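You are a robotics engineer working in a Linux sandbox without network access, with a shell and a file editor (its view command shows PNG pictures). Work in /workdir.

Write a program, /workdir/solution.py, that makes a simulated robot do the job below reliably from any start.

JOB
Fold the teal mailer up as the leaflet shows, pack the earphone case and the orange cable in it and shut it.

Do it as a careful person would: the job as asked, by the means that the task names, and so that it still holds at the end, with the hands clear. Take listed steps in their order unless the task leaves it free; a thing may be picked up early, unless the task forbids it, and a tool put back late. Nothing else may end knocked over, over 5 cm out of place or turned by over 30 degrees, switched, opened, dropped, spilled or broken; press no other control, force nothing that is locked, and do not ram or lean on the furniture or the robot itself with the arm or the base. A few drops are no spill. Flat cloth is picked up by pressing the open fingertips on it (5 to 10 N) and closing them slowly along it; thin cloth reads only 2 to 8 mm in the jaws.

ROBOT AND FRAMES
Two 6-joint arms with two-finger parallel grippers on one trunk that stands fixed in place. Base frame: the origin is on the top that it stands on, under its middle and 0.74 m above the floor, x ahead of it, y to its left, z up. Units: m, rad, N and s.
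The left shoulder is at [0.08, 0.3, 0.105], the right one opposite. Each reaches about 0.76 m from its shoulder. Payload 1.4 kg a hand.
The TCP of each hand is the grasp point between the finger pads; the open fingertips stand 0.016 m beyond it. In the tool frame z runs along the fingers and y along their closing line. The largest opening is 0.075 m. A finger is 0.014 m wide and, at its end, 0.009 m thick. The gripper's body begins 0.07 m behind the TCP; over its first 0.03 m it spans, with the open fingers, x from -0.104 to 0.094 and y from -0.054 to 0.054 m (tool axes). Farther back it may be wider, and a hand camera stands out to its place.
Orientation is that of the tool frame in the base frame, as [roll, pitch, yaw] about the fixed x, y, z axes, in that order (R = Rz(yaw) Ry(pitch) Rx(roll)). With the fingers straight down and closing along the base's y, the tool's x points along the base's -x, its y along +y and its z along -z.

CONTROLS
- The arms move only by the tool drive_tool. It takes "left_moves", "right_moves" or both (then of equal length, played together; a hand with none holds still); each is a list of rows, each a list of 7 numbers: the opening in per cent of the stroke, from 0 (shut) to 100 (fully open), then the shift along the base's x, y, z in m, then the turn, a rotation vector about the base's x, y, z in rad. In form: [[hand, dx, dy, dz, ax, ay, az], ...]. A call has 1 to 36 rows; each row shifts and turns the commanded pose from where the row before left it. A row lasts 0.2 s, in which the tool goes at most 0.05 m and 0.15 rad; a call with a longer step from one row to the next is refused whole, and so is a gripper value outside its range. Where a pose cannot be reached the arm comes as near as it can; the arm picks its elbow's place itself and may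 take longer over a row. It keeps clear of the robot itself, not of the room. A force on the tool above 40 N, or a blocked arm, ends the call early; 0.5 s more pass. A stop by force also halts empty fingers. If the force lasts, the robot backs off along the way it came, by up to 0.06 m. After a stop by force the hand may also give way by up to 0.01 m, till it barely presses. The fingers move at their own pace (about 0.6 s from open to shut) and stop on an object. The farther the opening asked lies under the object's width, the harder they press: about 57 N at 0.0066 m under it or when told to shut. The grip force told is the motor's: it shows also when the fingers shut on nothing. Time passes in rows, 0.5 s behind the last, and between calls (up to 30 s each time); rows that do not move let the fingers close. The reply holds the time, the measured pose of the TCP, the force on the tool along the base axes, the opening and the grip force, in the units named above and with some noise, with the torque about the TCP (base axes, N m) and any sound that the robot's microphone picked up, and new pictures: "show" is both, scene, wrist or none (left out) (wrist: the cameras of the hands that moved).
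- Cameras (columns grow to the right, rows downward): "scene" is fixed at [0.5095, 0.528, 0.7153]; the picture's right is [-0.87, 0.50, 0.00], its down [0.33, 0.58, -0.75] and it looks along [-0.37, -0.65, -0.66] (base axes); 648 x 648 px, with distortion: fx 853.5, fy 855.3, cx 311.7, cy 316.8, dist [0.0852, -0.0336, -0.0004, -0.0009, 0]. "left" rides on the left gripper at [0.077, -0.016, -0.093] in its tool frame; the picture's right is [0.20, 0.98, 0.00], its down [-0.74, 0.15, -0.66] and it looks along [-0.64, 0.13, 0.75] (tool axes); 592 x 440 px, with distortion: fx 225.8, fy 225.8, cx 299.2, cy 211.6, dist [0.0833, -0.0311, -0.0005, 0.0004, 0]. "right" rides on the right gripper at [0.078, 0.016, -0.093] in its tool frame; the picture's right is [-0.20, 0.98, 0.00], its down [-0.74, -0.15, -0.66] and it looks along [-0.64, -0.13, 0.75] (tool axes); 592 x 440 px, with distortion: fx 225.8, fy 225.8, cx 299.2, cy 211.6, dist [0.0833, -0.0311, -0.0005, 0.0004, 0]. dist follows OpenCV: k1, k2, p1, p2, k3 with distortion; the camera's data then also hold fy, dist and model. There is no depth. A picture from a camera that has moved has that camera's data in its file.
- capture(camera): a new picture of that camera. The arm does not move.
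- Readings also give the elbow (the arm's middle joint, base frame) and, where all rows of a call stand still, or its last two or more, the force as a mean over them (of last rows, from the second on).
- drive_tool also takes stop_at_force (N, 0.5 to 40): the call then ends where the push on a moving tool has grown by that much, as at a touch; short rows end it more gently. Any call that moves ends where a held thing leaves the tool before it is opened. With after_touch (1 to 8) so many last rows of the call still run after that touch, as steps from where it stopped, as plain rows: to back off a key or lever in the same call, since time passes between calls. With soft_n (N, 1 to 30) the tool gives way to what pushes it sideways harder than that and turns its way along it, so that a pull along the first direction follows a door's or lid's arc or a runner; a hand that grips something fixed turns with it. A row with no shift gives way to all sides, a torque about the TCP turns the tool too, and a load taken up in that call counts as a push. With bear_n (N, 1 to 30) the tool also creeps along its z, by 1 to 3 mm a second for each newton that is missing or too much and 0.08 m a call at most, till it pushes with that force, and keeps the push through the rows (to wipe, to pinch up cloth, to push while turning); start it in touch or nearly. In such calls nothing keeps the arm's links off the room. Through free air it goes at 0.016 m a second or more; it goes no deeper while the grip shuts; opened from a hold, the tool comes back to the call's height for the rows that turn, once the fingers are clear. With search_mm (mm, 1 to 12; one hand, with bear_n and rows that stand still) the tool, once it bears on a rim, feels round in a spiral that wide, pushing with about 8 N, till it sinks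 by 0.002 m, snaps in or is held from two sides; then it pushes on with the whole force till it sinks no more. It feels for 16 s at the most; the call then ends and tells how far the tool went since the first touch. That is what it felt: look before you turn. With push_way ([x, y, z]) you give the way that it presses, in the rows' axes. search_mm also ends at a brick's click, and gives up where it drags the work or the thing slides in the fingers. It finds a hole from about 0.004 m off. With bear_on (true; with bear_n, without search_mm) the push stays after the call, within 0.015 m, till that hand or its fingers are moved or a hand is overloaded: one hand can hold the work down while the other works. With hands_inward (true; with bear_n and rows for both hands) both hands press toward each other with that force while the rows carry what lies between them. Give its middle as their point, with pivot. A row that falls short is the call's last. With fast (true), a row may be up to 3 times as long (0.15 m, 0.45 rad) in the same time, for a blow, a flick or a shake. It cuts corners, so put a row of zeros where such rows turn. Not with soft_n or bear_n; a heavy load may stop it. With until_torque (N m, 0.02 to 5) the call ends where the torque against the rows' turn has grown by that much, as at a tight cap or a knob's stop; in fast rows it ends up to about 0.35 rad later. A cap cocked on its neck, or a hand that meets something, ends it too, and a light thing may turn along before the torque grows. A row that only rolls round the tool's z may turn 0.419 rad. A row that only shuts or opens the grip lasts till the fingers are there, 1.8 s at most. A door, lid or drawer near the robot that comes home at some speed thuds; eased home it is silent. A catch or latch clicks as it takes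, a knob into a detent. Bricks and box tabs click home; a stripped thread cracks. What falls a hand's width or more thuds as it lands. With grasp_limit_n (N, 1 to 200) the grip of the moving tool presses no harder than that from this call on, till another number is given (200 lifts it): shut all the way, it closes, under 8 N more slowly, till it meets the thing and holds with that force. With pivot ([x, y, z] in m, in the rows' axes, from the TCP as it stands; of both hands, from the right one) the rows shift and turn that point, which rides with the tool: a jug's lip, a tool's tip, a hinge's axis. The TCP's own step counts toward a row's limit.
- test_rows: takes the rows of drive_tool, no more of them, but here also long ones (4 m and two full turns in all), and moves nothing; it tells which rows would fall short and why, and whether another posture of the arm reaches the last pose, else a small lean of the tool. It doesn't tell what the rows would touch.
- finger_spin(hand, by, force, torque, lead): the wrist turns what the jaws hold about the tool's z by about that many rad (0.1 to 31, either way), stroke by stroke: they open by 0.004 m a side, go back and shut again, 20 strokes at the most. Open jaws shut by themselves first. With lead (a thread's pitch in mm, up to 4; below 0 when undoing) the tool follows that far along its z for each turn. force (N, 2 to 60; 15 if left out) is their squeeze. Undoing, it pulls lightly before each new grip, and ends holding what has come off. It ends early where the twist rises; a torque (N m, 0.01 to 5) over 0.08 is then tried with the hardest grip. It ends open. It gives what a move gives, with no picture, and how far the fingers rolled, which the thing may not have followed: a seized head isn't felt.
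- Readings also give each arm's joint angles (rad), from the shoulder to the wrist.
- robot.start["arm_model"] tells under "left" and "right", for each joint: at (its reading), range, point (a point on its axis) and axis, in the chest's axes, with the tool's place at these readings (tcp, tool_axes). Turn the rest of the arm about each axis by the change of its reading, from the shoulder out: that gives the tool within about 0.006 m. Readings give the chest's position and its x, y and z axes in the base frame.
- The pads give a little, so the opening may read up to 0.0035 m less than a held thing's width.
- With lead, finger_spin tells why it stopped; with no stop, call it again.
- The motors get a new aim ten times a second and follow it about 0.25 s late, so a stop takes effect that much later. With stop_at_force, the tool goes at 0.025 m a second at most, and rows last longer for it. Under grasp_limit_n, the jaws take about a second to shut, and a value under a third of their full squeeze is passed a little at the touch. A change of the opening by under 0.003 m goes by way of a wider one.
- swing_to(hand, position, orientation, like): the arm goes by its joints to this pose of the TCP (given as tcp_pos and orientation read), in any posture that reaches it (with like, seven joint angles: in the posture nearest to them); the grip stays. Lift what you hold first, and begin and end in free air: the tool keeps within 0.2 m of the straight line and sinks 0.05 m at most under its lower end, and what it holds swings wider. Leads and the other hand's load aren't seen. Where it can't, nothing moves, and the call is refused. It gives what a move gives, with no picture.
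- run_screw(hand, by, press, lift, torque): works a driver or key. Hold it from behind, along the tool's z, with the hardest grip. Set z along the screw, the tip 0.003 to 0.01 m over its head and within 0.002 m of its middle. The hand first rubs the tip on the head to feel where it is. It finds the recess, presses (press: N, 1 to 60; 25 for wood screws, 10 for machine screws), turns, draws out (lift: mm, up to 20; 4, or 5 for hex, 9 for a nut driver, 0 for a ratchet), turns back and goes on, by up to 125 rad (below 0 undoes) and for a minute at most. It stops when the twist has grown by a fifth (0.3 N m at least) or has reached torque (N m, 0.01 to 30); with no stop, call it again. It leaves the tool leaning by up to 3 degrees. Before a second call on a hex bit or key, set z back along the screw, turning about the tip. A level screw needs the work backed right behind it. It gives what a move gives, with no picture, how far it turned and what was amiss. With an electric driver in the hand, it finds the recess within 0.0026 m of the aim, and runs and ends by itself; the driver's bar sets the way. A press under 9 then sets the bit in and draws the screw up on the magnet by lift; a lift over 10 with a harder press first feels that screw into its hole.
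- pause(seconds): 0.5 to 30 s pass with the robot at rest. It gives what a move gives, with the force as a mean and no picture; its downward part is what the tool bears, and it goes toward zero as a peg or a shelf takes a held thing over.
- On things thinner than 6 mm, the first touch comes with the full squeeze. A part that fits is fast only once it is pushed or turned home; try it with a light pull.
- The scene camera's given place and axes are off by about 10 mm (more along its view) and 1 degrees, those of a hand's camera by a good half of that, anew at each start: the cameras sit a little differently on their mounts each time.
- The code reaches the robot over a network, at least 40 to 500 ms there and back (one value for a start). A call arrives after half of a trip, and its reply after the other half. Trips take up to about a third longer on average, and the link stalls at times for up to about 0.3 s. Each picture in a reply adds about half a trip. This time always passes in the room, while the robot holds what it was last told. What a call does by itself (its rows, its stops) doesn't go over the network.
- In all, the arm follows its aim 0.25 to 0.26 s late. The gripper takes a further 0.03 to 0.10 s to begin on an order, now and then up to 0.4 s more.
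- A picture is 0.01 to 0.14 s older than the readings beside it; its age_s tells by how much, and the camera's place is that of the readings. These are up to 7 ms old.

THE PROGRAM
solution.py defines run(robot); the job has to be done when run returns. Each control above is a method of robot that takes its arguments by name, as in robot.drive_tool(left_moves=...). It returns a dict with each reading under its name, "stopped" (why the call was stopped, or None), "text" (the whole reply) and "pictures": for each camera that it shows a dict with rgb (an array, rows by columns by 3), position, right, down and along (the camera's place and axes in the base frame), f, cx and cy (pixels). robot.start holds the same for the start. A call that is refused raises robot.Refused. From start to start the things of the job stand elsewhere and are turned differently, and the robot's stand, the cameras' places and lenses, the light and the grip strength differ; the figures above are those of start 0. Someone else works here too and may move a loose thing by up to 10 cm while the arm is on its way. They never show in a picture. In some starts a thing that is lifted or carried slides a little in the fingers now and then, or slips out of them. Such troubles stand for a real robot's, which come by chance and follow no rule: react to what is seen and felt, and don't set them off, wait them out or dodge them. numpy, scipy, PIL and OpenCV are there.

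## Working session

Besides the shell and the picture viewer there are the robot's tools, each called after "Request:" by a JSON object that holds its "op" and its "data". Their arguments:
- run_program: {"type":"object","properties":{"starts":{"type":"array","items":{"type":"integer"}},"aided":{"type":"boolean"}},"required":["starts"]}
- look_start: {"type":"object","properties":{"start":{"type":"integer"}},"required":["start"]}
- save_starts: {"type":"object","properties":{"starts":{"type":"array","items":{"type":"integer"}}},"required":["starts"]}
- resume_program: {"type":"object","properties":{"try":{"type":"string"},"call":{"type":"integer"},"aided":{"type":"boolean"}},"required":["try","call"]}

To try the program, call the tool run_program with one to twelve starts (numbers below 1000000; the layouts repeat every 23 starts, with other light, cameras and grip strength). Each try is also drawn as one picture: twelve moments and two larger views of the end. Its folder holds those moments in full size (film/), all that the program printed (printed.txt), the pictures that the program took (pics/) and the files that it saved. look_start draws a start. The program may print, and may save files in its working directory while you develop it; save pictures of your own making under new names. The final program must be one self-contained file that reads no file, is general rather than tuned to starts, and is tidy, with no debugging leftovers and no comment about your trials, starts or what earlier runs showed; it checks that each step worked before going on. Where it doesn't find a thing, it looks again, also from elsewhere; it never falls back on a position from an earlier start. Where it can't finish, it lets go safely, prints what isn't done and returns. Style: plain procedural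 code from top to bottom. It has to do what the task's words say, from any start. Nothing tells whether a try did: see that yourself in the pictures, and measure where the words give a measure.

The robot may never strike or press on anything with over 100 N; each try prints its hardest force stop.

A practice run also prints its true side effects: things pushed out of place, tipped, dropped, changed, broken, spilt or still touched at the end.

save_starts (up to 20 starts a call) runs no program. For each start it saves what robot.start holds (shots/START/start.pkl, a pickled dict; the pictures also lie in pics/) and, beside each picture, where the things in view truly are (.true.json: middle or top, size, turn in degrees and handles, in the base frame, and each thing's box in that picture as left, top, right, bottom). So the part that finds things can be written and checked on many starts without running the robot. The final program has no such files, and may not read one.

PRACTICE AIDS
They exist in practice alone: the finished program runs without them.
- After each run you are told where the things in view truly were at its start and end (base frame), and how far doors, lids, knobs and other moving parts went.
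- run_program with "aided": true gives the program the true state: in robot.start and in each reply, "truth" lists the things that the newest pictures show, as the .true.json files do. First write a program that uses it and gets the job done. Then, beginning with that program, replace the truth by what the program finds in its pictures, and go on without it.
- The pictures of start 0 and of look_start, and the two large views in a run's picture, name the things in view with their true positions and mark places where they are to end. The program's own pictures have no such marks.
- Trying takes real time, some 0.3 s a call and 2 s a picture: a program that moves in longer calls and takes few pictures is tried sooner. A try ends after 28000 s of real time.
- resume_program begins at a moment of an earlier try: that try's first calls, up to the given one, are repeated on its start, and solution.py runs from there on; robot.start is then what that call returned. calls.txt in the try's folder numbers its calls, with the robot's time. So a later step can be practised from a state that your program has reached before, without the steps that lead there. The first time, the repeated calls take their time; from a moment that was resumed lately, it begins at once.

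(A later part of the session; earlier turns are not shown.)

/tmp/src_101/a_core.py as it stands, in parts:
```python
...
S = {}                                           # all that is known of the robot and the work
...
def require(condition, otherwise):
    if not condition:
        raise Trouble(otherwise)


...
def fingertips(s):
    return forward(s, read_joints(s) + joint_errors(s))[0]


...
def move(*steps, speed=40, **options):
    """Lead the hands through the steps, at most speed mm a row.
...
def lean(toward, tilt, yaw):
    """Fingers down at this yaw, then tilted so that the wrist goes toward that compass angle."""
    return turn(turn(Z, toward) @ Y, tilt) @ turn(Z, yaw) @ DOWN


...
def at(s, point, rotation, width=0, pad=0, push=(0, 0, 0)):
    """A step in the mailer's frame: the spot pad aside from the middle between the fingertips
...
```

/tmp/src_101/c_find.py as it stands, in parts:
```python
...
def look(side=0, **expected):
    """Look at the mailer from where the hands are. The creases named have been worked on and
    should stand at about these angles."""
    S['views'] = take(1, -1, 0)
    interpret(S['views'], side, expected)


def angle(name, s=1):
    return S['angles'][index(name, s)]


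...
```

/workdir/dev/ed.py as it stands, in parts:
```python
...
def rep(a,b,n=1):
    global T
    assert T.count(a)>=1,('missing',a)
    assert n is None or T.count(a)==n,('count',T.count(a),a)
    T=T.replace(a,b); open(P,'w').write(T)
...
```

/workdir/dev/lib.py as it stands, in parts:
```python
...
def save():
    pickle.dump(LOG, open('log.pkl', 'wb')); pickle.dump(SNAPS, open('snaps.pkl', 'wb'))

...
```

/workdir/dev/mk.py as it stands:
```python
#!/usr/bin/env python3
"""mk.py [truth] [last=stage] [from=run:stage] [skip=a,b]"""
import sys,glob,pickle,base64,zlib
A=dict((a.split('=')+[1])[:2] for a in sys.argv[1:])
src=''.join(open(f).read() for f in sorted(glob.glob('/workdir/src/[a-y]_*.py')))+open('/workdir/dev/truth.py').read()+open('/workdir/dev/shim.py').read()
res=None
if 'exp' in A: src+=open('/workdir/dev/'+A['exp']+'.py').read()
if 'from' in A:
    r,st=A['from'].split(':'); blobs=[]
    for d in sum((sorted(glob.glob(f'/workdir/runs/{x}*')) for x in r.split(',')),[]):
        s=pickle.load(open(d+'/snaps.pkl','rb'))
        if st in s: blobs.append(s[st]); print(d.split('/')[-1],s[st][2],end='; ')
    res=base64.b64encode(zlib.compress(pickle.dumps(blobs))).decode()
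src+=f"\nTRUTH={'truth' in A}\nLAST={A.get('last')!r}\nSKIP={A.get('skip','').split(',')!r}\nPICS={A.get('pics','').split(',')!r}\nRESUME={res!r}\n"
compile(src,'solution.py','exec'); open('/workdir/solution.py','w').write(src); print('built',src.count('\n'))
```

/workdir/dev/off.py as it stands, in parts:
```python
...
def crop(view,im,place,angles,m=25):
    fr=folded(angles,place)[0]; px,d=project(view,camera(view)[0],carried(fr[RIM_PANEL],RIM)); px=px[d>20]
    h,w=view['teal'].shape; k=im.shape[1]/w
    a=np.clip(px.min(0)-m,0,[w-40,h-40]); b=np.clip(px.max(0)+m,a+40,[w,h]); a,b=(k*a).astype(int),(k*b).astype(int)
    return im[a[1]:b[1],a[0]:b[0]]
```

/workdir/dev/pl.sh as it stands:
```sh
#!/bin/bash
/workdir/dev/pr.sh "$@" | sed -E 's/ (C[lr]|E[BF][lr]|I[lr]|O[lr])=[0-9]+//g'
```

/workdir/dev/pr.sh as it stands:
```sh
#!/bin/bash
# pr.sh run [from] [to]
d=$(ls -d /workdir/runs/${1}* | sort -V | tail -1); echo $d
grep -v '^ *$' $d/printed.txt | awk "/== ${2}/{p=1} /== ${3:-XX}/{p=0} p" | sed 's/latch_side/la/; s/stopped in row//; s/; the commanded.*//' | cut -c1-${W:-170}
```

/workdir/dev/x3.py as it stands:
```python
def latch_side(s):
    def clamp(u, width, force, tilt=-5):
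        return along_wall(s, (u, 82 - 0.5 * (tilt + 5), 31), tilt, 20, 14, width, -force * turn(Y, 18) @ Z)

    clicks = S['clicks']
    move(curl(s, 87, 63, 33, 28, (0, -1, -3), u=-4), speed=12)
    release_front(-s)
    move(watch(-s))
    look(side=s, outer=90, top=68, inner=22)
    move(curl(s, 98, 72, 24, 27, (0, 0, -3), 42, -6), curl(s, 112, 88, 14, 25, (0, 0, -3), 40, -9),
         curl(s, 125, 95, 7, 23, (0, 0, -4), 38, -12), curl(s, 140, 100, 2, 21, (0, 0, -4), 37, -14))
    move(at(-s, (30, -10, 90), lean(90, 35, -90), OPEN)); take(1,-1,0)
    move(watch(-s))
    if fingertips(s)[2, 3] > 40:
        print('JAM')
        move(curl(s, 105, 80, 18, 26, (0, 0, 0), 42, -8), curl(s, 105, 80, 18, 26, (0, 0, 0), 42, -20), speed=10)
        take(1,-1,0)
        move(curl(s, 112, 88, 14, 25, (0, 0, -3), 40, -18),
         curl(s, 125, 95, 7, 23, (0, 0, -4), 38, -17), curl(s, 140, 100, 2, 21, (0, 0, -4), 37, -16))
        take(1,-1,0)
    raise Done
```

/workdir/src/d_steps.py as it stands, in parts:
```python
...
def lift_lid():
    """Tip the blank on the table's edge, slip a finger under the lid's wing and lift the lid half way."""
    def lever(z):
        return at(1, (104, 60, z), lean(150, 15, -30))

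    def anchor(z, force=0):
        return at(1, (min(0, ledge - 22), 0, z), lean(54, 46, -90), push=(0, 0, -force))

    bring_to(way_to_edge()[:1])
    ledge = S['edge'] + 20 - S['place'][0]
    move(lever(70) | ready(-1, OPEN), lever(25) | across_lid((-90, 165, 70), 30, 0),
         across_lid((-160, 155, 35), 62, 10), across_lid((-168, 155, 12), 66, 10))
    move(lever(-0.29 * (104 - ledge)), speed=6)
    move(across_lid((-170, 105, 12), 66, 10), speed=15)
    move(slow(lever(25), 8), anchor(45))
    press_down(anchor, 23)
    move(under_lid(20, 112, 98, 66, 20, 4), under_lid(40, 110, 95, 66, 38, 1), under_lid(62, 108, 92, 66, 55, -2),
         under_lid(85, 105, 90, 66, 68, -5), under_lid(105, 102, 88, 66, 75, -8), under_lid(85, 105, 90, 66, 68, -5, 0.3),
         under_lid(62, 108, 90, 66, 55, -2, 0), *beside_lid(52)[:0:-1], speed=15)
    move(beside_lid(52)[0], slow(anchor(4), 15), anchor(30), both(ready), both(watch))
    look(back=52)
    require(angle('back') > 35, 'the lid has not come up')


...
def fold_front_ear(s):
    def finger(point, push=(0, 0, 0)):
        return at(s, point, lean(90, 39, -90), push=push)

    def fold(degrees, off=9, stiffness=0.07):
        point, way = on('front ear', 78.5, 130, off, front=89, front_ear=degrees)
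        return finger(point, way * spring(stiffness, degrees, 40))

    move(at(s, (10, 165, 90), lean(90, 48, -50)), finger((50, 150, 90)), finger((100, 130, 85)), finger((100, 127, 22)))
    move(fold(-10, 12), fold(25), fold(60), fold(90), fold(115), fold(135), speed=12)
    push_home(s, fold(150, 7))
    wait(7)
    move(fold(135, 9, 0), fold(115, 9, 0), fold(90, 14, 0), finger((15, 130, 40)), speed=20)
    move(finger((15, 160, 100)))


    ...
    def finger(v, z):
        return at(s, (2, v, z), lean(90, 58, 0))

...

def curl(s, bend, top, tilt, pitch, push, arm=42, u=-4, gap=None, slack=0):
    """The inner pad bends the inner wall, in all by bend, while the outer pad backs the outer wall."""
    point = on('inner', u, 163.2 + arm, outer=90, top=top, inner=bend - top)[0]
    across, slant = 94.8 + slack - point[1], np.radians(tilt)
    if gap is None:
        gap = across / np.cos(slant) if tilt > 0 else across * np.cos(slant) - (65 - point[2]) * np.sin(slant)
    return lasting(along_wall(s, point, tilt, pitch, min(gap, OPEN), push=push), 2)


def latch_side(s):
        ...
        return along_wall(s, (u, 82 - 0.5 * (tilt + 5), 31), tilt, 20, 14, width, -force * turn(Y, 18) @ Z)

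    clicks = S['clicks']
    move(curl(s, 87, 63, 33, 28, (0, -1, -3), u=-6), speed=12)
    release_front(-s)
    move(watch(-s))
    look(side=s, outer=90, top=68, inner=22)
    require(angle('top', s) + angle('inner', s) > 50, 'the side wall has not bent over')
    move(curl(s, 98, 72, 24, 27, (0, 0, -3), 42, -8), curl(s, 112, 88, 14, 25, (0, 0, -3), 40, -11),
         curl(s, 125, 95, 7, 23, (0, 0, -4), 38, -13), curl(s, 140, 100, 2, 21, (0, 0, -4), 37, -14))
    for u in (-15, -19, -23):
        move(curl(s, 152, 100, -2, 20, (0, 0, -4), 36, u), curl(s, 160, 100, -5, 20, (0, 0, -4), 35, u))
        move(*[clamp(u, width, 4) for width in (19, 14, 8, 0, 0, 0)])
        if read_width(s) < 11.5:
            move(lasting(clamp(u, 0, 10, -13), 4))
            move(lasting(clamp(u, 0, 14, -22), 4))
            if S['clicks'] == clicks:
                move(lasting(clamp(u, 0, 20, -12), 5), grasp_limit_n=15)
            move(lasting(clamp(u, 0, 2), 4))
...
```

```bash
cd /workdir; cat src/e_close.py src/y_run.py
```

```text
# ---------------------------------------------------------------- packing

def overshoot(thing, seen):
    """How far the thing reaches out of the space that the wings and the tuck flap leave in the box."""
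    corners = (CUBE * SIZES[thing] / 2) @ turn(Z, seen[2]).T + [*seen[:2], 0]
    return (np.abs(in_mailer(corners)[:, :2] - [-4, 0]) - [54, 79]).max()


def in_box(s, u, v, share, z, width=0):
    """The hand on its way down to (u, v); toward the back wall it leans, to keep off the lid."""
    return at(s, (4 + share * (u - 4), v, z), turn(Y, share * np.interp(u, (-26, 13), (13, -2))) @ lean(90, 0, -90), width)


def lower(s, u, v, width):
    move(in_box(s, u, v, 0.5, 50, width), in_box(s, u, v, 0.85, 28, width), slow(in_box(s, u, v, 1, 6, width), 8), speed=15)


def lift_out(s, u, v, width, grip):
    move(lasting(in_box(s, u, v, 1, 6, width), 5), in_box(s, u, v, 0.85, 30, width), in_box(s, u, v, 0.5, 50, width),
         in_box(s, u, v, 0.2, 90, width), speed=15, grasp_limit_n=grip)


def fetch(thing, seen):
    """Bring the thing from the table to over the box; returns the hand that has it."""
    s = 1 if seen[1] > S['place'][1] else -1
    move(aside(-s), aside(s))
    seen, _, rotation = pick_up(thing, s, [(0, -50 * s)])
    try:
        move(at(s, (0, 250, 75), lean(90, 0, -80)) | watch(-s), speed=30)
        look()
        check_hold(thing, s)
        move(at(s, (4, 190, 90), lean(90, 0, -90)) | aside(-s), peer(s, 0), speed=30)
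    except Trouble:
        if holds(thing, s):
            move(at(s, (0, 250, 90), lean(90, 0, -80)), speed=20)
            put_down(s, seen, rotation)
        raise
    return s


def pack(thing, u, v):
    """Lay the thing on the mailer's bottom, its length along v."""
    S['views'] = []
    seen = find(thing)
    if overshoot(thing, seen) > 25:
        s = fetch(thing, seen)
    else:
        s, (u_now, v_now, _) = 1, in_mailer([*seen[:2], 0])
        move(watch(s), peer(s))
        if overshoot(thing, seen) < 0:
            return move(watch(s))
        lower(s, np.clip(u_now, -30, 22), np.clip(v_now, 0, 35), 50)
        lift_out(s, np.clip(u_now, -30, 22), np.clip(v_now, 0, 35), 0, 30)
    check_hold(thing, s)
    width = read_width(s) + 8
    move(in_box(s, u, v, 0.2, 90))
    lower(s, u, v, 0)
    lift_out(s, u, v, width, 200)
    move(peer(s))
    S['views'] = take(s)
    seen = spot(thing, S['views'])
    move(both(watch))
    look()
    require(seen is not None and overshoot(thing, seen) < 4, f'the {thing} does not lie well in the box')


# ---------------------------------------------------------------- the lid

def on_lid(up, v, off=-1.5, lid=0):
    return on('lid', -119.2 - up, v, off, back=88, lid=lid)[0]


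def crease(moment, degrees, arm):
    """The force that bends a fresh crease, which yields at this moment (N m)."""
    return 1000 * moment * np.interp(degrees, (-5, 12, 45, 90, 150), (0, 0.9, 1, 1.2, 1.5)) / arm


def lid_grip(s, push=(0, 0, 0), width=0, v=62, up=42, ahead=0):
    return sideways(s, on_lid(up, v) + ahead * X, width, push=push)


def wing_grip(s, push=(0, 0, 0), width=0):
    return sideways(s, on_lid(44, 58, -3), width, tilt=70, push=push)


def holding(s, push=(0, 0, 0)):
    """A step in which the shut hand stays where it is and pushes."""
    return {s: (S['goal'][s][0], 0, mailer_frame(S['place'])[:3, :3] @ push)}


def grip_lid(s):
    """Come from the side with the lid and its wing between the jaws, and set the lid upright in shutting them."""
    rims = [on('wing', -176, v, back=angle('back'), lid=angle('lid'), wing=angle('wing', s))[0] for v in (82, 135)]
    ahead = np.mean(rims, 0)[0] - on_lid(57, 0)[0]
    move(lid_grip(s, width=OPEN, v=165, up=75, ahead=ahead), slow(lid_grip(s, width=OPEN, ahead=ahead), 20),
         *shutting(lambda width: lid_grip(s, width=width, ahead=ahead * width / 50)))
    require(read_width(s) > 1.2, 'the lid is not in the jaws')


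def release_lid(s):
    move(*[lid_grip(s, width=width) for width in (8, 16, 26, 40)], lid_grip(s, width=40, v=165, up=75))


def fold_wing(s, hold):
    """Fold the wing onto the lid and pinch it there, while the other hand holds the lid."""
    def fold(degrees, arm=38, up=54, off=3, load=1):
        point, way = on('wing', -119.2 - up, 82 + arm, off, back=88, wing=degrees)
        push = way * crease(0.09, degrees, arm) * load
        point = point + (6 * push[0] - 1.5 * push[1]) * X
        thick = np.interp(degrees, (70, 110), (9, 0))
        width = np.clip(point[0] - thick - on_lid(up, 0, 0)[0] + min(22, (150 - degrees) * 0.6), 0, OPEN)
        return (sideways(s, point, width, width / 2 + thick, 0, np.interp(degrees, (75, 135), (61, 70)), push=push)
                | hold(-s, push * [-1, 1, 0]))

    move(sideways(s, (-85, 170, 130), 0, 9), fold(-20, off=10))
    move(fold(0), fold(12), fold(30), speed=10)
    for step in (fold(50), fold(70), fold(90), fold(110, 36, 52), fold(130, 33, 49, load=0.4)):
        move(step, speed=10)
    move(*[wing_grip(s, width=width) | hold(-s) for width in (24, 16, 11, 7, 4, 0, 0)], speed=12)


def release_wing(s):
    def behind(width, v, up=42):
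        return sideways(s, on_lid(up, v, 0), width, 2 - width / 2, 0, np.interp(v, (60, 110), (70, 60)))

    move(behind(12, 58), behind(25, 61), behind(40, 67), behind(52, 80), behind(55, 105, 48), behind(55, 160, 75), speed=20)


def break_tuck(s):
    """Push the tuck flap over, while the other hand holds the lid; returns whether it has stayed bent."""
    def fold(degrees):
        point, way = on('tuck', -275, 5, np.interp(degrees, (0, 90), (1, 4)), back=88, lid=2, tuck=degrees)
        push = way * crease(0.22, degrees, 42)
        return sideways(s, point + push[0] * X, 0, 9, -10, push=push) | holding(-s, push * [-1, 0, 0])

    def far_enough():
        return fingertips(s)[2, 3] < 178

    take_stock(-s)
    rest = holding(-s)
    move(sideways(s, (-82, 160, 205), 0, 9, -10), sideways(s, (-82, 5, 218), 0, 9, -10))
    insist(*map(fold, (0, 10, 20, 30, 38, 46, 54, 62, 70, 78, 86, 94, 100)), until=far_enough)
    went = far_enough()
    move(sideways(s, (-28, 8, 202), 0, 9, -10) | rest, sideways(s, (-48, 15, 222), 0, 9, -10),
         sideways(s, (-50, 30, 235), 0, 9, -10), speed=12)
    move(sideways(s, (-40, 170, 200), OPEN), profile(s))
    look(tuck=40)
    return angle('tuck') > (25 if went else 35)


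def corner(s, lid, tuck, push, slack=0, arm=34):
    """The front pad's edge lies on the tuck flap and the rear pad's, but for the slack, on the lid."""
    front = on('tuck', -229 - arm, 5, back=88, lid=lid, tuck=tuck)[0]
    behind, inward = on('lid', -195, 5, back=88, lid=lid)
    across, _, up = turn(Y, lid - 36).T
    width = min(OPEN, (front - behind) @ inward / (across @ inward) + slack)
    return sideways(s, front + 6 * up, width, width / 2, lid - 36, push=push)


def take_corner(s):
    """Press the tuck flap down until the jaws have the lid's corner between them."""
    def fold(degrees, slack=18, arm=42):
        return corner(s, 2, degrees, -Z * np.interp(degrees, (45, 100), (0, 5)), slack, arm)

    move(sideways(s, (-40, 170, 205), 60, 30, -20), sideways(s, (-45, 30, 238), 60, 30, -34), fold(25))
    insist(*map(fold, (45, 58, 70, 82, 92, 101)), fold(103, 10, 39), fold(104, 2, 36))
    move(lasting(corner(s, 2, 106, -7 * Z), 3))
    release_wing(-s)
    move(lasting(corner(s, 2, 114, -6 * Z), 4) | profile(-s))
    look(tuck=112, wing=103, lid=8)
    require(angle('tuck') > 98, 'the tuck flap is not held in')
    require(min(angle('wing', 1), angle('wing', -1)) > 80, 'a wing of the lid stands out')


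def profile(s):
    """A pose from which the hand's camera sees the lid and its tuck flap edge on."""
    return sideways(s, (15, 170, 150), OPEN, tilt=55)


def shut_lid(s):
    """Swing the lid down with the tuck flap held in, bearing down on it so that the box stays put."""
    def swing(lid):
        forward, _, outward = turn(Y, lid - 2).T
        return lasting(corner(s, lid, 114, forward - np.interp(lid, (15, 45, 70), (5.5, 3, 2)) * outward), 2)

    def press(lid, up, width, roll, force):
        return sideways(s, on_lid(up, 5, 4, lid), width, -width / 2 - 2, roll, push=(0, 0, -force))

    for lid in (8, 16, 26, 36, 46, 54, 62, 69, 76):
        move(swing(lid), speed=12)
    look(lid=76, tuck=100)
    move(lasting(press(77, 76, 52, 25, 3), 4))
    move(lasting(press(80, 70, 56, 5, 3), 3), lasting(press(85, 66, 58, -8, 4), 3))
    move(press(92, 64, 60, -15, 8), speed=8)
    wait(8)
    move(slow(sideways(s, (7, 5, 78), 60, -32, -15), 10), sideways(s, (20, 12, 150), 60, -32, tilt=50))
    move(both(watch))
    look(lid=94, tuck=86)


def lid_is_shut():
    return angle('back') + angle('lid') > 166 and angle('tuck') > 68 and min(angle('wing', 1), angle('wing', -1)) > 55


def hold_lid():
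    require(angle('lid') < 25, 'the lid does not stand open')
    grip_lid(-1)
    check_unmoved()
    carry(working_place(), lambda: lid_grip(-1) | profile(1))
    look()


def fold_wings():
    fold_wing(1, lid_grip)
    release_lid(-1)
    fold_wing(-1, wing_grip)
    release_wing(1)
    move(profile(1))
    S['angles'][index('wing', -1)] = 170
    look(side=1, wing=100)
    require(angle('wing') > 75, "the lid's wing stands out")


def close_lid():
    if not lid_is_shut():
        hold_lid()
        fold_wings()
        require(any(break_tuck(1) for _ in range(3)), 'the tuck flap does not bend')
        take_corner(1)
        shut_lid(1)
    require(lid_is_shut(), 'the lid is not down with its flaps inside')


# ---------------------------------------------------------------- the job

JOB = [('finding the mailer', find_blank),
       ('clearing the way', park_case),
       ("laying the mailer at the table's edge", calibrate_at_edge),
       ('lifting the lid', lift_lid),
       ('raising the back wall', raise_back),
       ('raising the front wall', raise_front),
       ('setting the back wall upright', set_back),
       ('folding in the left ears', fold_ears, 1),
       ('folding in the right ears', fold_ears, -1),
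       ('rolling the left wall', roll_side, 1),
       ('rolling the right wall', roll_side, -1),
       ('squaring the box', centre),
       ('packing the earphone case', pack, 'earphone case', 13, 32),
       ('packing the orange cable', pack, 'orange cable', -26, 14),
       ('shutting the lid', close_lid)]


def regroup():
    """After a setback: take the hands away and see afresh how things stand."""
    withdraw()
    S['views'] = take(1, -1, 0)
    if 'edge' in S:
        survey(S['views'])
        if S['edge'] - S['place'][0] < 60 or angle('back') > 35:
            move(both(watch))
            look()


def attempt(words, step, *arguments):
    """Whether the step works out within a few tries."""
    for setbacks in range(5):
        try:
            if setbacks:
                regroup()
            settle()
            step(*arguments)
            return True
        except Trouble as trouble:
            print(f'Trouble in {words}: {trouble}')
    return False


def run(robot):
    begin(robot)
    for number, step in enumerate(JOB):
        if not attempt(*step):
            with suppress(Trouble):
                withdraw()
            print('Not done:', ', '.join(words for words, *_ in JOB[number:]))
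            return
    move(both(aside))
    print('The mailer is folded, packed and shut.')
```

```bash
cd /workdir; grep -v RESUME runs/105_start110/printed.txt | grep -n "JAM\|Trouble" ; W=170 dev/pl.sh 105_start110 sideR | grep -v REACH | tail -22; ls runs/105_start110/pics | tail -12
```

```text
8:Trouble in rolling the right wall: the mailer has been moved
45:JAM
[328] LOOK make_way:7 315,-20,-1 B=83 F=85 Wr=3 || off 1,0,0  [0.86]
[329] raise_side:13 l(59,47,30) e(0,0,0) w2 r(8,-201,16) e(0,-1,1) w0 | 314,-18,-2 tilt9 
[330] raise_side:14 l(59,47,20) e(0,2,-2) w2 | 314,-20,-2 tilt1
[331] raise_side:16 r(7,-198,36) e(1,-1,0) w0 | 314,-20,-2 tilt1
[332] raise_side:16 r(7,-172,69) e(1,-1,-1) w0 | 314,-20,-2 tilt1
[333] raise_side:16 r(7,-140,96) e(2,-1,0) w0 | 314,-20,-2 tilt1
[334] carry:6 l(59,42,23) e(1,0,1) w2 r(2,-141,96) e(1,0,1) w0 | 297,-24,-12 
[338] LOOK raise_side:19 297,-24,-12 B=83 F=85 Wr=3 || off 0,1,-1  [0.87]
[339] raise_side:21 l(59,45,20) e(1,1,-2) w2 r(3,-105,82) e(2,-1,1) w75 | 297,-24,-13 
[340] raise_side:24 r(2,-73,61) e(6,-2,-2) w61 | 297,-24,-13 
[341] la:5 r(1,-71,54) e(5,-1,-1) w59 t33 g0 sum176.6 | 297,-24,-13 
[342] release_front:1 l(41,130,97) e(1,-1,-3) w30 | 297,-24,-13 
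[343] la:7 l(23,173,122) e(2,0,-3) w75 t-0 g0 sumnan | 297,-24,-13  L=-1
[347] LOOK la:8 297,-23,-13 B=83 F=85 Wr=3 || off 0,0,0 EFr=-11 [0.78]
   STOP  8 (right hand): the held thing left the tool
[349] la:9 r(1,-80,44) e(9,11,8) w34 t5 g0 sum217.3 | 300,-12,-17 
[351] la:11 l(26,20,99) e(-4,40,9) w75 t-1 g0 sum268.8 | 300,-12,-17  
[357] la:12 l(8,160,121) e(-2,-2,-4) w75 t1 g0 sum268.8 | 299,-12,-17 
JAM
[358] la:15 r(-1,-86,48) e(3,1,0) w51 t18 g0 sum201.1 | 292,-5,-18 
[363] la:17 r(-4,-81,34) e(-1,5,-1) w37 t3 g0 sum228.8 | 292,-14,-18 
END 367 t731 [291.  -18.4 -15.1] B=84 F=84 Wr=3
405_left.json
405_left.png
406_right.json
406_right.png
407_scene.json
407_scene.png
410_left.json
410_left.png
411_right.json
411_right.png
412_scene.json
412_scene.png
```

```bash
cd /workdir; ls runs/105_start110/pics | tail -26; python3 - <<'E'
from PIL import Image
import glob
fs=sorted(glob.glob('/workdir/runs/105_start110/pics/*.png'))[-9:]
print(fs)
W=Image.new('RGB',(3*592,3*480))
for i,f in enumerate(fs):
    im=Image.open(f).convert('RGB')
    if 'scene' in f: im=im.crop((150,150,500,440)).resize((592,480))
    W.paste(im,((i%3)*592,(i//3)*480))
W.save('/tmp/a.png')
E
```

```text
383_scene.json
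383_scene.png
390_left.json
390_left.png
391_right.json
391_right.png
392_scene.json
392_scene.png
398_left.json
398_left.png
399_right.json
399_right.png
400_scene.json
400_scene.png
405_left.json
405_left.png
406_right.json
406_right.png
407_scene.json
407_scene.png
410_left.json
410_left.png
411_right.json
411_right.png
412_scene.json
412_scene.png
['/workdir/runs/105_start110/pics/398_left.png', '/workdir/runs/105_start110/pics/399_right.png', '/workdir/runs/105_start110/pics/400_scene.png', '/workdir/runs/105_start110/pics/405_left.png', '/workdir/runs/105_start110/pics/406_right.png', '/workdir/runs/105_start110/pics/407_scene.png', '/workdir/runs/105_start110/pics/410_left.png', '/workdir/runs/105_start110/pics/411_right.png', '/workdir/runs/105_start110/pics/412_scene.png']
```

View /tmp/a.png

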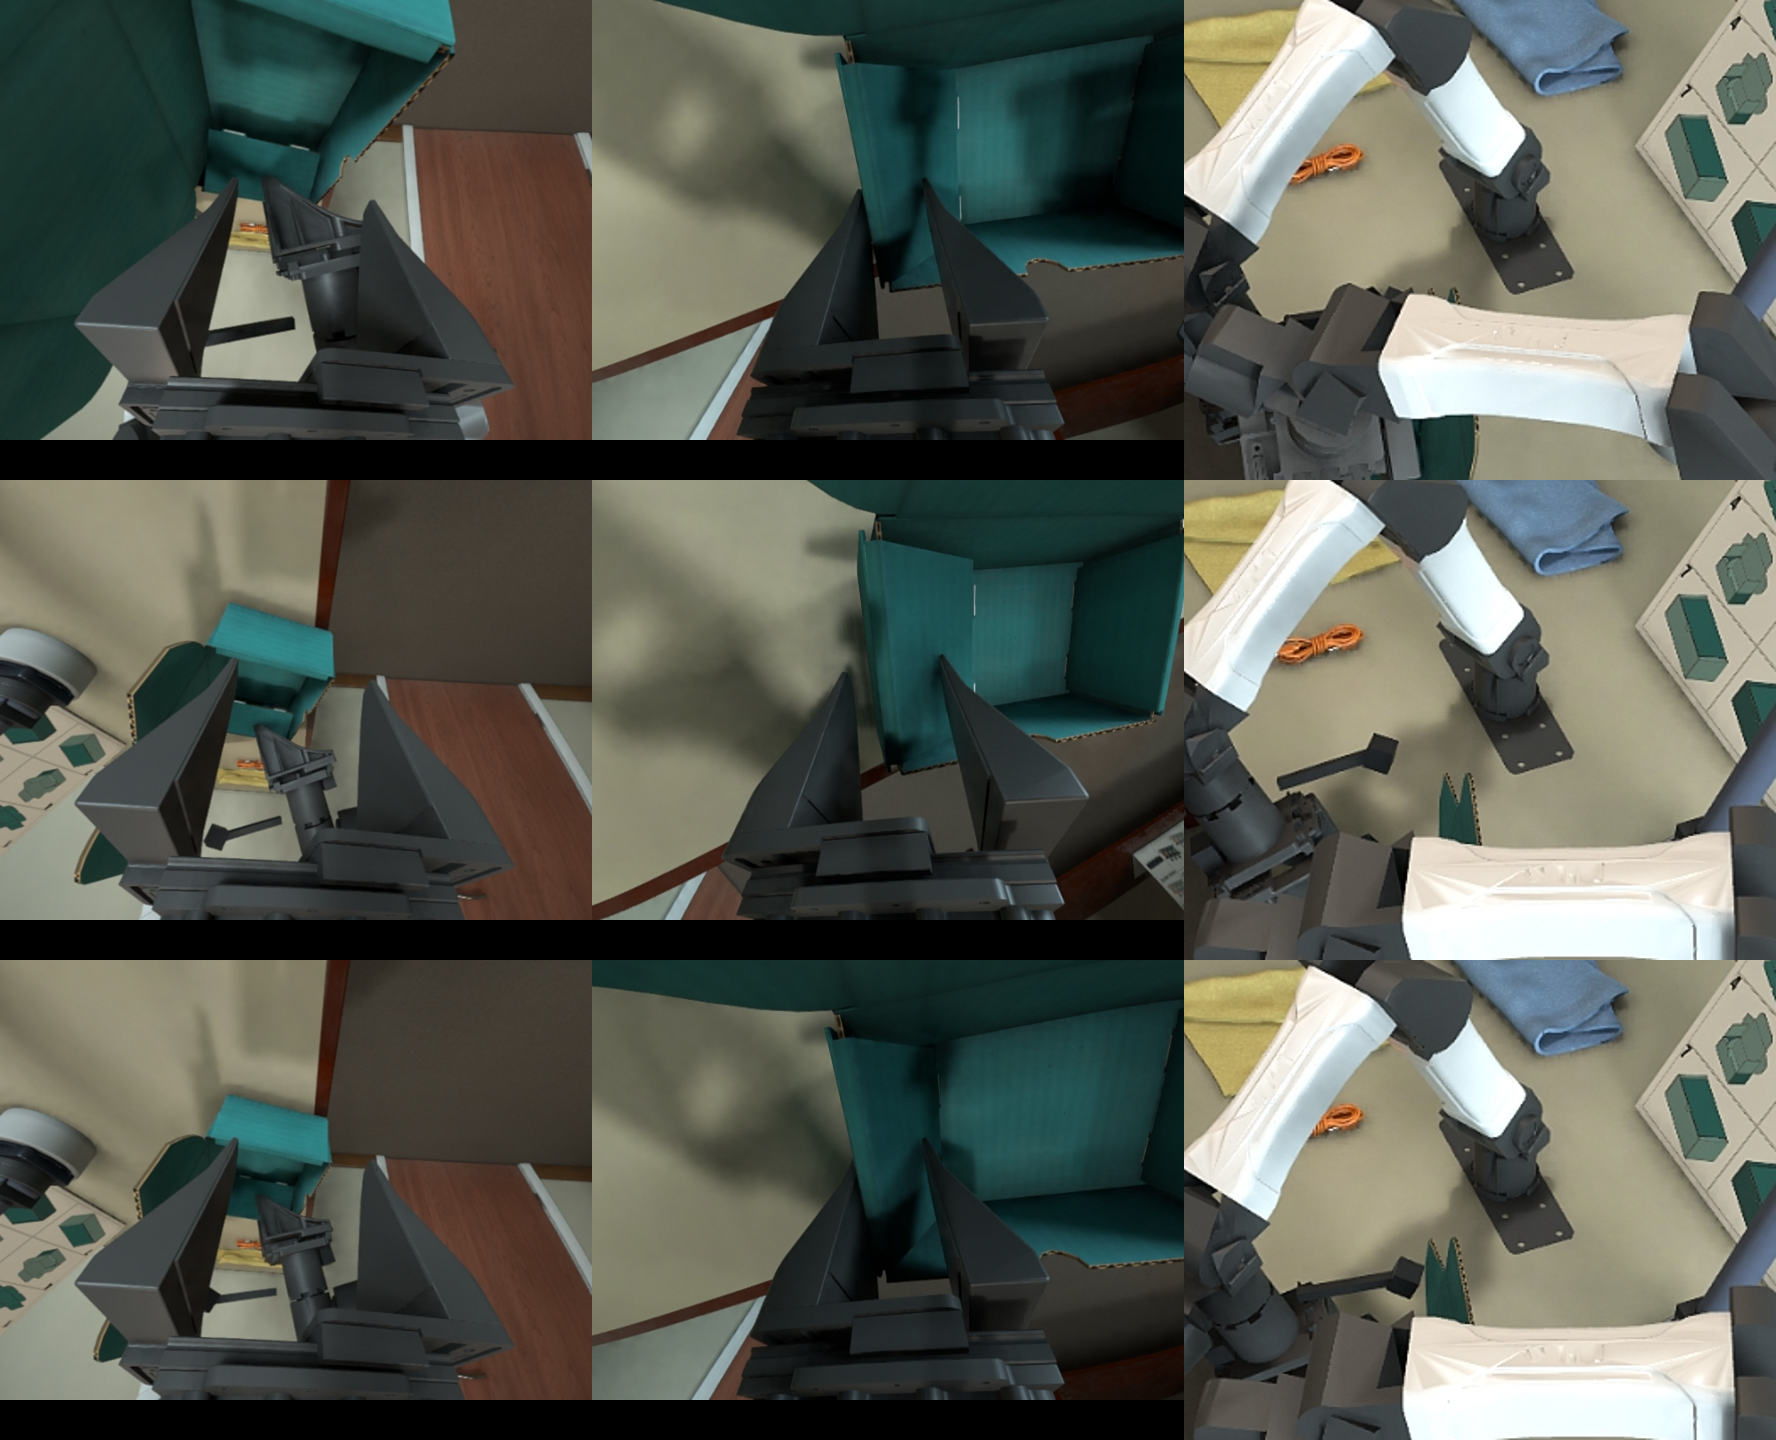

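```bash
cd /workdir; python3 - <<'E'
exec(open('dev/ed.py').read())
f('d')
rep("def curl(s, bend, top, tilt, pitch, push, arm=42, u=-4, gap=None, slack=0):","def curl(s, bend, top, tilt, pitch, push, arm=42, u=-8, gap=None, slack=0):")
rep("""    clicks = S['clicks']
    move(curl(s, 87, 63, 33, 28, (0, -1, -3), u=-6), speed=12)
""","""    def curl_down(u):
        move(curl(s, 112, 88, 14, 25, (0, 0, -3), 40, u), curl(s, 125, 95, 7, 23, (0, 0, -4), 38, (u - 15) / 2),
             curl(s, 140, 100, 2, 21, (0, 0, -4), 37, -15))

    clicks = S['clicks']
    move(curl(s, 87, 63, 33, 28, (0, -1, -3), u=-10), speed=12)
""")
rep("""    move(curl(s, 98, 72, 24, 27, (0, 0, -3), 42, -8), curl(s, 112, 88, 14, 25, (0, 0, -3), 40, -11),
         curl(s, 125, 95, 7, 23, (0, 0, -4), 38, -13), curl(s, 140, 100, 2, 21, (0, 0, -4), 37, -14))
""","""    move(curl(s, 98, 72, 24, 27, (0, 0, -3), 42, -12))
    curl_down(-13)
    if fingertips(s)[2, 3] > 41:  # stuck on the inner wall: come down anew, nearer to the back
        move(*[curl(s, 105, 80, 18, 26, (0, 0, 0), 42, u) for u in (-8, -20)], speed=10)
        look(side=s, outer=90, top=80, inner=25)
        curl_down(-18)
""")
rep("require(angle('back') > 35, 'the lid has not come up')","require(angle('back') > 30, 'the lid has not come up')")
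rep("""    move(at(s, (10, 165, 90), lean(90, 48, -50)), finger((50, 150, 90)), finger((100, 130, 85)), finger((100, 127, 22)))
""","""    ahead = max(100, 96 - 0.35 * angle('front_ear', s))
    move(at(s, (10, 165, 90), lean(90, 48, -50)), finger((50, 150, 90)), finger((ahead, 130, 85)), finger((ahead, 127, 22)))
""")
f('y')
rep("angle('back') > 35","angle('back') > 30")
E
cat src/a_core.py
```

```text
"""Fold the teal mailer, pack the earphone case and the orange cable in it, and shut it.

Units are mm, degrees and N; only joint angles are in rad. A side s is 1 for the left and
-1 for the right. The mailer's frame has its origin under the middle of the bottom panel,
u toward the front wall, v to the left and z up. Poses are written for the left hand and
mirrored for the right one.
"""
from contextlib import suppress

import cv2
import numpy as np
from scipy.spatial.transform import Rotation

NAME = {1: 'left', -1: 'right', 0: 'scene'}
JOINTS = [0, 1, 3, 4, 5, 6]                      # the six joints among the seven readings
STIFFNESS = np.array([80, 80, 80, 10, 10, 10.])  # of the joints, N m per rad
TIP = 18                                         # from the TCP to the shut fingertips
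OPEN = 75
DOWN = np.diag([-1., 1., -1.])
X, Y, Z = np.eye(3)
S = {}                                           # all that is known of the robot and the work


class Trouble(Exception):
    """A step did not work out."""


def require(condition, otherwise):
    if not condition:
        raise Trouble(otherwise)


# ---------------------------------------------------------------- geometry

def turn(axis, degrees):
    return Rotation.from_rotvec(np.radians(degrees) * np.asarray(axis, float)).as_matrix()


def frame(rotation, origin):
    out = np.eye(4)
    out[:3, :3], out[:3, 3] = rotation, origin
    return out


def carried(frames, points):
    """The points as moved by one 4x4 frame, or each by its own."""
    return np.einsum('...ij,...j->...i', frames[..., :3, :3], points) + frames[..., :3, 3]


def turn_between(a, b):
    return Rotation.from_matrix(b[:3, :3] @ a[:3, :3].T).as_rotvec()


def linkage(points, axes, parents, angles, root=np.eye(4)):
    """The frames of hinged parts at these angles (rad), and the twist of each hinge."""
    frames = np.tile(np.eye(4), (len(axes), 1, 1))
    frames[:, :3, :3] = Rotation.from_rotvec(axes * angles[:, None]).as_matrix()
    frames[:, :3, 3] = points - carried(frames, points)
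    for i, parent in enumerate(parents):
        frames[i] = (frames[parent] if parent >= 0 else root) @ frames[i]
    axes = np.einsum('kij,kj->ki', frames[:, :3, :3], axes)
    return frames, np.c_[np.cross(carried(frames, points), axes), axes]


# ---------------------------------------------------------------- the mailer's blank

def cut_blank():
    """(name, side) -> (parent, hinge point, hinge axis, outline) of each panel, lying flat."""
    def oblong(u0, u1, v0, v1):
        return [(u0, v0), (u1, v0), (u1, v1), (u0, v1)]

    def both_sides(half):
        return half + [(u, -v) for u, v in half[::-1] if v]

    panels = {
        ('bottom', 0): (None, (0, 0), Z, oblong(-56.5, 56.5, -93.3, 93.3)),
        ('front', 0): (('bottom', 0), (56.5, 0), -Y,
                       both_sides([(56.5, 90), (118.7, 90), (118.7, 11), (111, 8), (108, 0)])),
        ('back', 0): (('bottom', 0), (-56.5, 0), Y, oblong(-119.2, -56.5, -90, 90)),
        ('lid', 0): (('back', 0), (-119.2, 0), Y, oblong(-229.1, -119.2, -82, 82)),
        ('tuck', 0): (('lid', 0), (-229.1, 0), Y,
                      both_sides([(-229.1, 77), (-268, 76), (-280, 71), (-285, 58)]))}
    ear = [(58.5, 90), (116, 90), (114.5, 118), (101, 142), (62.5, 142), (58.5, 138)]
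    wing = [(-121, 82), (-124, 95), (-131, 108), (-146, 123), (-168, 135), (-203, 135), (-222, 82)]
    for s in (1, -1):
        for name, parent, hinge, outline in (
                ('front ear', ('front', 0), 90, ear),
                ('back ear', ('back', 0), 90, [(-u, v) for u, v in ear]),
                ('outer', ('bottom', 0), 93.3, oblong(-57, 57, 93.3, 156.3)),
                ('top', ('outer', s), 156.3, oblong(-53.5, 53.5, 156.3, 163.2)),
                ('inner', ('top', s), 163.2, [(-53, 163.2), (53, 163.2), (50, 224), (-50, 224)]),
                ('wing', ('lid', 0), 82, wing)):
            panels[name, s] = (parent, (0, s * hinge), s * X, [(u, s * v) for u, v in outline])
    return panels


CARD = 3.0
PANELS = cut_blank()
KEYS = list(PANELS)
PARENTS = [KEYS.index(p[0]) if p[0] else -1 for p in PANELS.values()]
HINGE_POINTS = np.array([(*p[1], CARD / 2) for p in PANELS.values()])
HINGE_AXES = np.array([p[2] for p in PANELS.values()])


def index(name, s=1):
    return KEYS.index((name, 0) if (name, 0) in PANELS else (name.replace('_', ' '), s))


def mailer_frame(place):
    return frame(turn(Z, place[2]), (place[0], place[1], 0))


def folded(angles, place=(0, 0, 0)):
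    return linkage(HINGE_POINTS, HINGE_AXES, PARENTS, np.radians(angles), mailer_frame(place))


def on(panel, u, v, off=0, **angles):
    """Where the blank's point (u, v), off outside the panel, lies once the creases stand at
    these angles; and the way that folds the panel further."""
    all_angles = np.zeros(len(KEYS))
    for name, angle in angles.items():
        all_angles[index(name)] = angle
    part = folded(all_angles)[0][index(panel)]
    return carried(part, np.array([u, v, -off], float)), part[:3, 2]


# ---------------------------------------------------------------- the arms

def begin(robot):
    S.clear()
    hand = [2.5] * 6 + [3, 3, 5, 0.6, 0.6, 0.6]  # how far its joints and its camera's mount may be off
    S.update(robot=robot, reply=robot.start, arm={}, sent={}, goal={}, posture={}, adrift=set(), clicks=0, latched=set(),
             place=np.array([250., 0, 0]), angles=np.zeros(len(KEYS)), errors={s: np.zeros(12) for s in NAME},
             certainty=np.diag(np.array(hand + hand + [1] * 6 + [10, 10, 20, 1, 1, 1]) ** -2.))
    chest = np.array(robot.start['chest position'])
    for s in (1, -1):
        model = robot.start['arm_model'][NAME[s]]
        axes = np.array(model['axis'])[JOINTS]
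        tool = Rotation.from_matrix(np.array(model['tool_axes']).T).as_matrix()
        S['arm'][s] = dict(at=np.array(model['at'])[JOINTS], limits=np.array(model['range'])[JOINTS],
                           points=1000 * (np.array(model['point'])[JOINTS] + chest),
                           axes=axes / np.linalg.norm(axes, axis=1)[:, None],
                           tips=frame(tool, 1000 * (model['tcp'] + chest) + TIP * tool[:, 2]))
        S['sent'][s] = read_tcp(s)
        take_stock(s)


def call(control, **arguments):
    try:
        S['reply'] = getattr(S['robot'], control)(**arguments)
    except S['robot'].Refused as refusal:
        lose_track((1, -1))
        raise Trouble(f'the robot refused: {refusal}') from None
    S['clicks'] += (S['reply'].get('heard') or '').count('click')


def forward(s, q):
    """The frame of the fingertips at joint angles q, the joints' twists and the links' frames."""
    arm = S['arm'][s]
    links, twists = linkage(arm['points'], arm['axes'], range(-1, 5), q - arm['at'])
    return links[-1] @ arm['tips'], twists, links


def inverse(s, pose, q):
    """Joint angles near q that reach the pose; at a joint's limit the place goes before the turn."""
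    low, high = (S['arm'][s]['limits'] + [0.02, -0.02]).T + joint_errors(s)
    for _ in range(40):
        tips, twists, _ = forward(s, q)
        miss = np.r_[pose[:3, 3] - tips[:3, 3], 40 * turn_between(tips, pose)]
        slopes = np.c_[twists[:, :3] + np.cross(twists[:, 3:], tips[:3, 3]), 40 * twists[:, 3:]]
        for _ in range(2):
            step = np.linalg.solve(slopes @ slopes.T + np.eye(6), slopes @ miss)
            slopes[((q <= low) & (step < 0)) | ((q >= high) & (step > 0))] = 0
        q = np.clip(q + step * min(1, 0.3 / (np.abs(step).max() + 1e-9)), low, high)
        if np.abs(step).max() < 5e-4:
            break
    return q


def joint_errors(s):
    """By how much the joints truly stand beyond their readings, as the cameras have shown."""
    return np.radians(S['errors'][s][:6])


def read_joints(s):
    return np.array(S['reply'][NAME[s] + '_joint angles'])[JOINTS]


def read_tcp(s):
    return frame(Rotation.from_euler('xyz', S['reply'][NAME[s] + '_orientation']).as_matrix(),
                 1000 * np.array(S['reply'][NAME[s] + '_tcp_pos']))


def read_width(s):
    return 1000 * S['reply'][NAME[s] + '_gripper_width']


def fingertips(s):
    return forward(s, read_joints(s) + joint_errors(s))[0]


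def take_stock(s):
    """Make the hand's goal the pose in which it stands."""
    S['posture'][s] = read_joints(s) + joint_errors(s)
    S['goal'][s] = (fingertips(s), min(OPEN, read_width(s)), np.zeros(3))


def lose_track(hands):
    """After a stop, the hands are told to be about where they stand."""
    S['sent'].update({s: read_tcp(s) for s in hands})
    S['adrift'].update(hands)


def command(s, q, force):
    """The TCP pose to ask for so that the soft joints stand at q while the fingertips push."""
    tips, twists, _ = forward(s, q)
    torque = twists @ np.r_[force, np.cross(tips[:3, 3], force)] / 1000
    asked = np.clip(q + torque / STIFFNESS - joint_errors(s), *(S['arm'][s]['limits'] + [0.015, -0.015]).T)
    return forward(s, asked)[0] @ frame(np.eye(3), -TIP * Z)


def blend(a, b, share):
    rotation = Rotation.from_rotvec(share * turn_between(a, b)).as_matrix() @ a[:3, :3]
    return frame(rotation, a[:3, 3] + share * (b[:3, 3] - a[:3, 3]))


def plan(steps, speed):
    """One entry a row: side -> (TCP pose to ask for, opening)."""
    path = []
    for step in steps:
        hands = [s for s in (1, -1) if s in step]
        rows = step.get('rows', 1)
        for s in hands:
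            (a, _, push_a), (b, _, push_b) = S['goal'][s], step[s]
            way = np.linalg.norm(b[:3, 3] - a[:3, 3] + 2.5 * (push_b - push_a))
            rows = max(rows, way / step.get('speed', speed), np.linalg.norm(turn_between(a, b)) / 0.13)
        rows = int(np.ceil(rows))
        for share in np.arange(1, rows + 1) / rows:
            path.append({})
            for s in hands:
                (a, _, push_a), (b, width, push_b) = S['goal'][s], step[s]
                S['posture'][s] = inverse(s, blend(a, b, share), S['posture'][s])
                path[-1][s] = command(s, S['posture'][s], push_a + share * (push_b - push_a)), width
        S['goal'].update({s: step[s] for s in hands})
    return path


def send(path, hands, options):
    """Drive as much of the path as fits into one call; returns the entry that each row serves."""
    rows, serves = {s: [] for s in hands}, []
    for i, entry in enumerate(path):
        shift = {s: np.r_[(entry[s][0][:3, 3] - S['sent'][s][:3, 3]) / 1000,
                          turn_between(S['sent'][s], entry[s][0])] for s in hands}
        longest = 0.048 if i else 0.02
        n = 1 + int(max(max(np.linalg.norm(d[:3]) / longest, np.linalg.norm(d[3:]) / 0.148)
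                        for d in shift.values()))
        if len(serves) + n > 36:
            break
        serves += [i] * n
        for s in hands:
            rows[s] += [[float(entry[s][1]) / OPEN * 100, *map(float, shift[s] / n)]] * n
            S['sent'][s] = entry[s][0]
    require(serves, 'a hand is far from where it should be')
    call('drive_tool', **{NAME[s] + '_moves': rows[s] for s in hands}, **options)
    return serves


def move(*steps, speed=40, **options):
    """Lead the hands through the steps, at most speed mm a row.

    A step maps sides to goals, and may give its own 'speed' or a least number of 'rows'."""
    entry = {s: (S['sent'][s], S['goal'][s][1]) for s in (1, -1)}
    hands = [s for s in (1, -1) if any(s in step for step in steps)]
    path = [entry := entry | row for row in plan(steps, speed)]
    setbacks = 0
    while path:
        serves = send(path, hands, options)
        stopped = S['reply']['stopped']
        short = [line for line in S['reply']['text'].split('\n') if 'out of reach' in line]
        if not stopped and not short:
            path = path[serves[-1] + 1:]
            continue
        hands = [1, -1] if stopped else hands
        lose_track(hands)
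        why = stopped or short[0]
        setbacks += 3 if stopped and 'held thing' not in stopped else 1
        if setbacks > 5:
            for s in hands:
                take_stock(s)
            raise Trouble(why)
        row = int(''.join(c for c in why.split('row ')[1].split()[0] if c.isdigit()))
        path = path[serves[min(row, len(serves)) - 1] + (not stopped):]


def insist(*steps, until=lambda: False):
    """Take the steps one by one, asking each time for what the soft joints have given way."""
    lags = {s: np.zeros(6) for s in (1, -1)}
    for step in steps:
        move({s: (frame(Rotation.from_rotvec(lags[s][3:]).as_matrix() @ pose[:3, :3], pose[:3, 3] + lags[s][:3]), *rest)
              for s, (pose, *rest) in step.items()}, speed=10)
        for s, (pose, _, _) in step.items():
            miss = np.r_[pose[:3, 3] - fingertips(s)[:3, 3], turn_between(fingertips(s), pose)]
            lags[s] = np.clip(lags[s] + 0.7 * miss, *np.outer([-1, 1], [35, 35, 35, 0.2, 0.2, 0.2]))
        if until():
            break


def settle():
    """Find out where the hands that were stopped are told to be: in free air, midway between
    where they come to rest from one side and from the other."""
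    while S['adrift']:
        s, rests = S['adrift'].pop(), []
        pose, width, _ = S['goal'][s]
        for way in (15, -15):
            move(*[goal(s, pose[:3, 3] + shift, pose[:3, :3], width) for shift in (way, 0)], speed=15)
            rests.append(read_tcp(s))
        S['sent'][s] = blend(*rests, 0.5)


def wait(seconds):
    call('pause', seconds=seconds)


def lean(toward, tilt, yaw):
    """Fingers down at this yaw, then tilted so that the wrist goes toward that compass angle."""
    return turn(turn(Z, toward) @ Y, tilt) @ turn(Z, yaw) @ DOWN


def goal(s, point, rotation, width=0):
    """A step that puts the fingertips at a point of the base frame."""
    return {s: (frame(rotation, point), width, np.zeros(3))}


def at(s, point, rotation, width=0, pad=0, push=(0, 0, 0)):
    """A step in the mailer's frame: the spot pad aside from the middle between the fingertips
    goes to the point and pushes there."""
    mirror, mailer = np.diag([1, s, 1, 1]), mailer_frame(S['place'])
    pose = frame(rotation, np.asarray(point) - pad * rotation[:, 1])
    force = (mailer @ mirror)[:3, :3] @ push
    return {s: (mailer @ mirror @ pose @ mirror, float(np.clip(width, 0, OPEN)), force)}


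def slow(step, speed):
    return step | {'speed': speed}


def lasting(step, rows):
    return step | {'rows': rows}
```

```bash
cd /workdir; for r in runs/100* runs/101*; do W=170 dev/pl.sh $(basename $r) sideL centre 2>/dev/null | grep -E "latch_side:(1[0-3]|9) " | head -0; done; W=170 dev/pl.sh 100_start95 sideL centre | grep -E "latch_side" 
```

```text
(no output)
```

```bash
cd /workdir; cat dev/pl.sh; W=170 dev/pl.sh 100_start95 sideL centre | grep -E "la(tch_side)?:" ; for r in runs/100* runs/101*; do echo -n "$r "; W=170 dev/pl.sh $(basename $r) sideL centre 2>/dev/null | grep -E "la:11 " | sed -E 's/.* ([lr]\([-0-9,]+\)) .*/\1/' | tr '\n' ' '; echo; done
```

```text
#!/bin/bash
/workdir/dev/pr.sh "$@" | sed -E 's/ (C[lr]|E[BF][lr]|I[lr]|O[lr])=[0-9]+//g'
[221] la:6 l(-1,71,52) e(4,0,-4) w59 t33 g0 sum181.4 | 301,23,14 
[223] la:8 r(23,-171,122) e(3,0,-3) w74 t-0 g0 sumnan | 301,23,14  
[227] LOOK la:9 301,23,14 B=86 F=85 Wr=9 || off 1,-1,0 Cl=-19 [0.93]
[228] la:11 l(-7,79,33) e(4,-5,-2) w31 t3 g2 sum234.9 | 301,16,15 
[229] la:14 l(-7,83,33) e(5,-10,1) w25 t-2 g3 sum245.8 | 303,15,16 
[230] la:15 l(-7,91,35) e(2,-15,3) w9 t-1 g26 sum270.3 | 300,5,15 
[231] la:17 l(-7,91,35) e(4,-28,2) w9 t-4 g56 sum270.5 | 303,-4,14 
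[232] la:18 l(-8,91,36) e(2,-40,2) w10 t-6 g56 sum270.7 | 304,-13,14 tilt1
[233] la:20 l(-5,92,31) e(5,-35,-1) w10 t-4 g12 sum270.7 | 304,-13,14 
[234] la:21 l(-6,91,34) e(0,-15,2) w9 t-2 g14 sum270.7 | 295,4,14  
[235] la:25 l(7,103,76) e(-1,-2,-3) w38 t8 g0 sum268.9 | 296,-5,13  
[236] la:28 l(28,197,126) e(-1,-1,1) w75 t-0 g0 sum268.9 | 296,-5,13  
[240] LOOK la:29 296,-5,13 B=86 F=86 Wr=9 || off 0,0,0  [0.91]
[282] la:6 r(-1,-72,50) e(4,-2,-5) w59 t33 g1 sum182.5 | 297,-22,-15 
[284] la:8 l(20,169,124) e(1,-1,-1) w74 t-0 g0 sumnan | 297,-21,-15  L=-1
[288] LOOK la:9 297,-21,-15 B=84 F=85 Wr=5 || off -2,-1,0 Cr=-9 [0.8]
[289] la:11 r(-7,-83,32) e(6,6,-3) w34 t4 g1 sum232.0 | 297,-11,-15 
[290] la:14 r(-6,-89,33) e(9,11,1) w19 t-2 g22 sum253.6 | 299,-8,-15 
[291] la:15 r(-7,-94,33) e(5,15,1) w9 t-1 g15 sum270.4 | 298,-2,-15 
[292] la:17 r(-7,-94,35) e(6,27,2) w9 t-4 g54 sum270.5 | 300,7,-14 tilt1
[293] la:18 r(-6,-95,34) e(7,46,1) w10 t-6 g56 sum270.6 | 303,22,-14 tilt1
[294] la:20 r(-5,-95,28) e(9,41,-4) w9 t-2 g13 sum270.7 | 304,21,-14 
[295] la:21 r(-5,-94,31) e(5,14,0) w9 t-1 g12 sum270.5 | 292,-1,-13 tilt1 
[296] la:25 r(7,-108,71) e(-1,1,-5) w38 t9 g0 sum268.8 | 294,8,-12  
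[297] la:28 r(23,-201,123) e(1,1,-2) w75 t0 g0 sum268.8 | 294,8,-12  
[301] LOOK la:29 294,8,-12 B=84 F=84 Wr=5 || off 1,-1,0 [0.84]
runs/100_start100 l(2,80,44) l(-7,84,31) r(-4,-77,36) 
runs/100_start101 l(-5,80,35) r(-6,-80,33) 
runs/100_start102 l(-6,78,32) r(-6,-83,34) 
runs/100_start103 l(0,80,44) r(-4,-80,35) 
runs/100_start92 l(-4,80,34) r(-5,-78,34) 
runs/100_start93 l(-7,80,32) r(-5,-81,32) 
runs/100_start94 l(-6,81,35) r(-9,-80,32) 
runs/100_start95 l(-7,79,33) r(-7,-83,32) 
runs/100_start96 l(-6,79,32) r(-6,-78,31) 
runs/100_start97 l(-6,78,34) r(-2,-81,38) 
runs/100_start98 l(-5,79,36) r(-3,-82,33) 
runs/100_start99 l(-2,80,34) r(-7,-79,32) 
runs/101_start104 l(-5,82,32) r(-5,-79,34) 
runs/101_start105 l(-5,80,34) r(-5,-81,34) 
runs/101_start106 l(-4,80,36) r(2,-79,45) 
runs/101_start107 l(-7,78,36) r(-5,-83,33) 
runs/101_start108 l(-4,79,35) r(-7,-79,33) 
runs/101_start109 
runs/101_start110 l(-3,80,34) r(2,-79,45) r(-6,-75,48) r(-5,-74,49) r(-11,-93,53) r(-3,-71,64) 
runs/101_start111 l(-3,79,34) r(-4,-80,44) r(-6,-76,51) r(-7,-75,50) r(-7,-75,51) 
runs/101_start112 l(-4,79,35) r(-3,-80,34) 
runs/101_start113 l(-7,81,33) r(-8,-80,31) 
runs/101_start114 l(-4,81,34) r(-7,-79,33) 
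runs/101_start132 
```

```bash
cd /workdir; cp -r src /tmp/src_106; python3 dev/mk.py; python3 -c "import ast;ast.parse(open('solution.py').read())"; grep -c "" solution.py
```

```text
built 1784
1784
```

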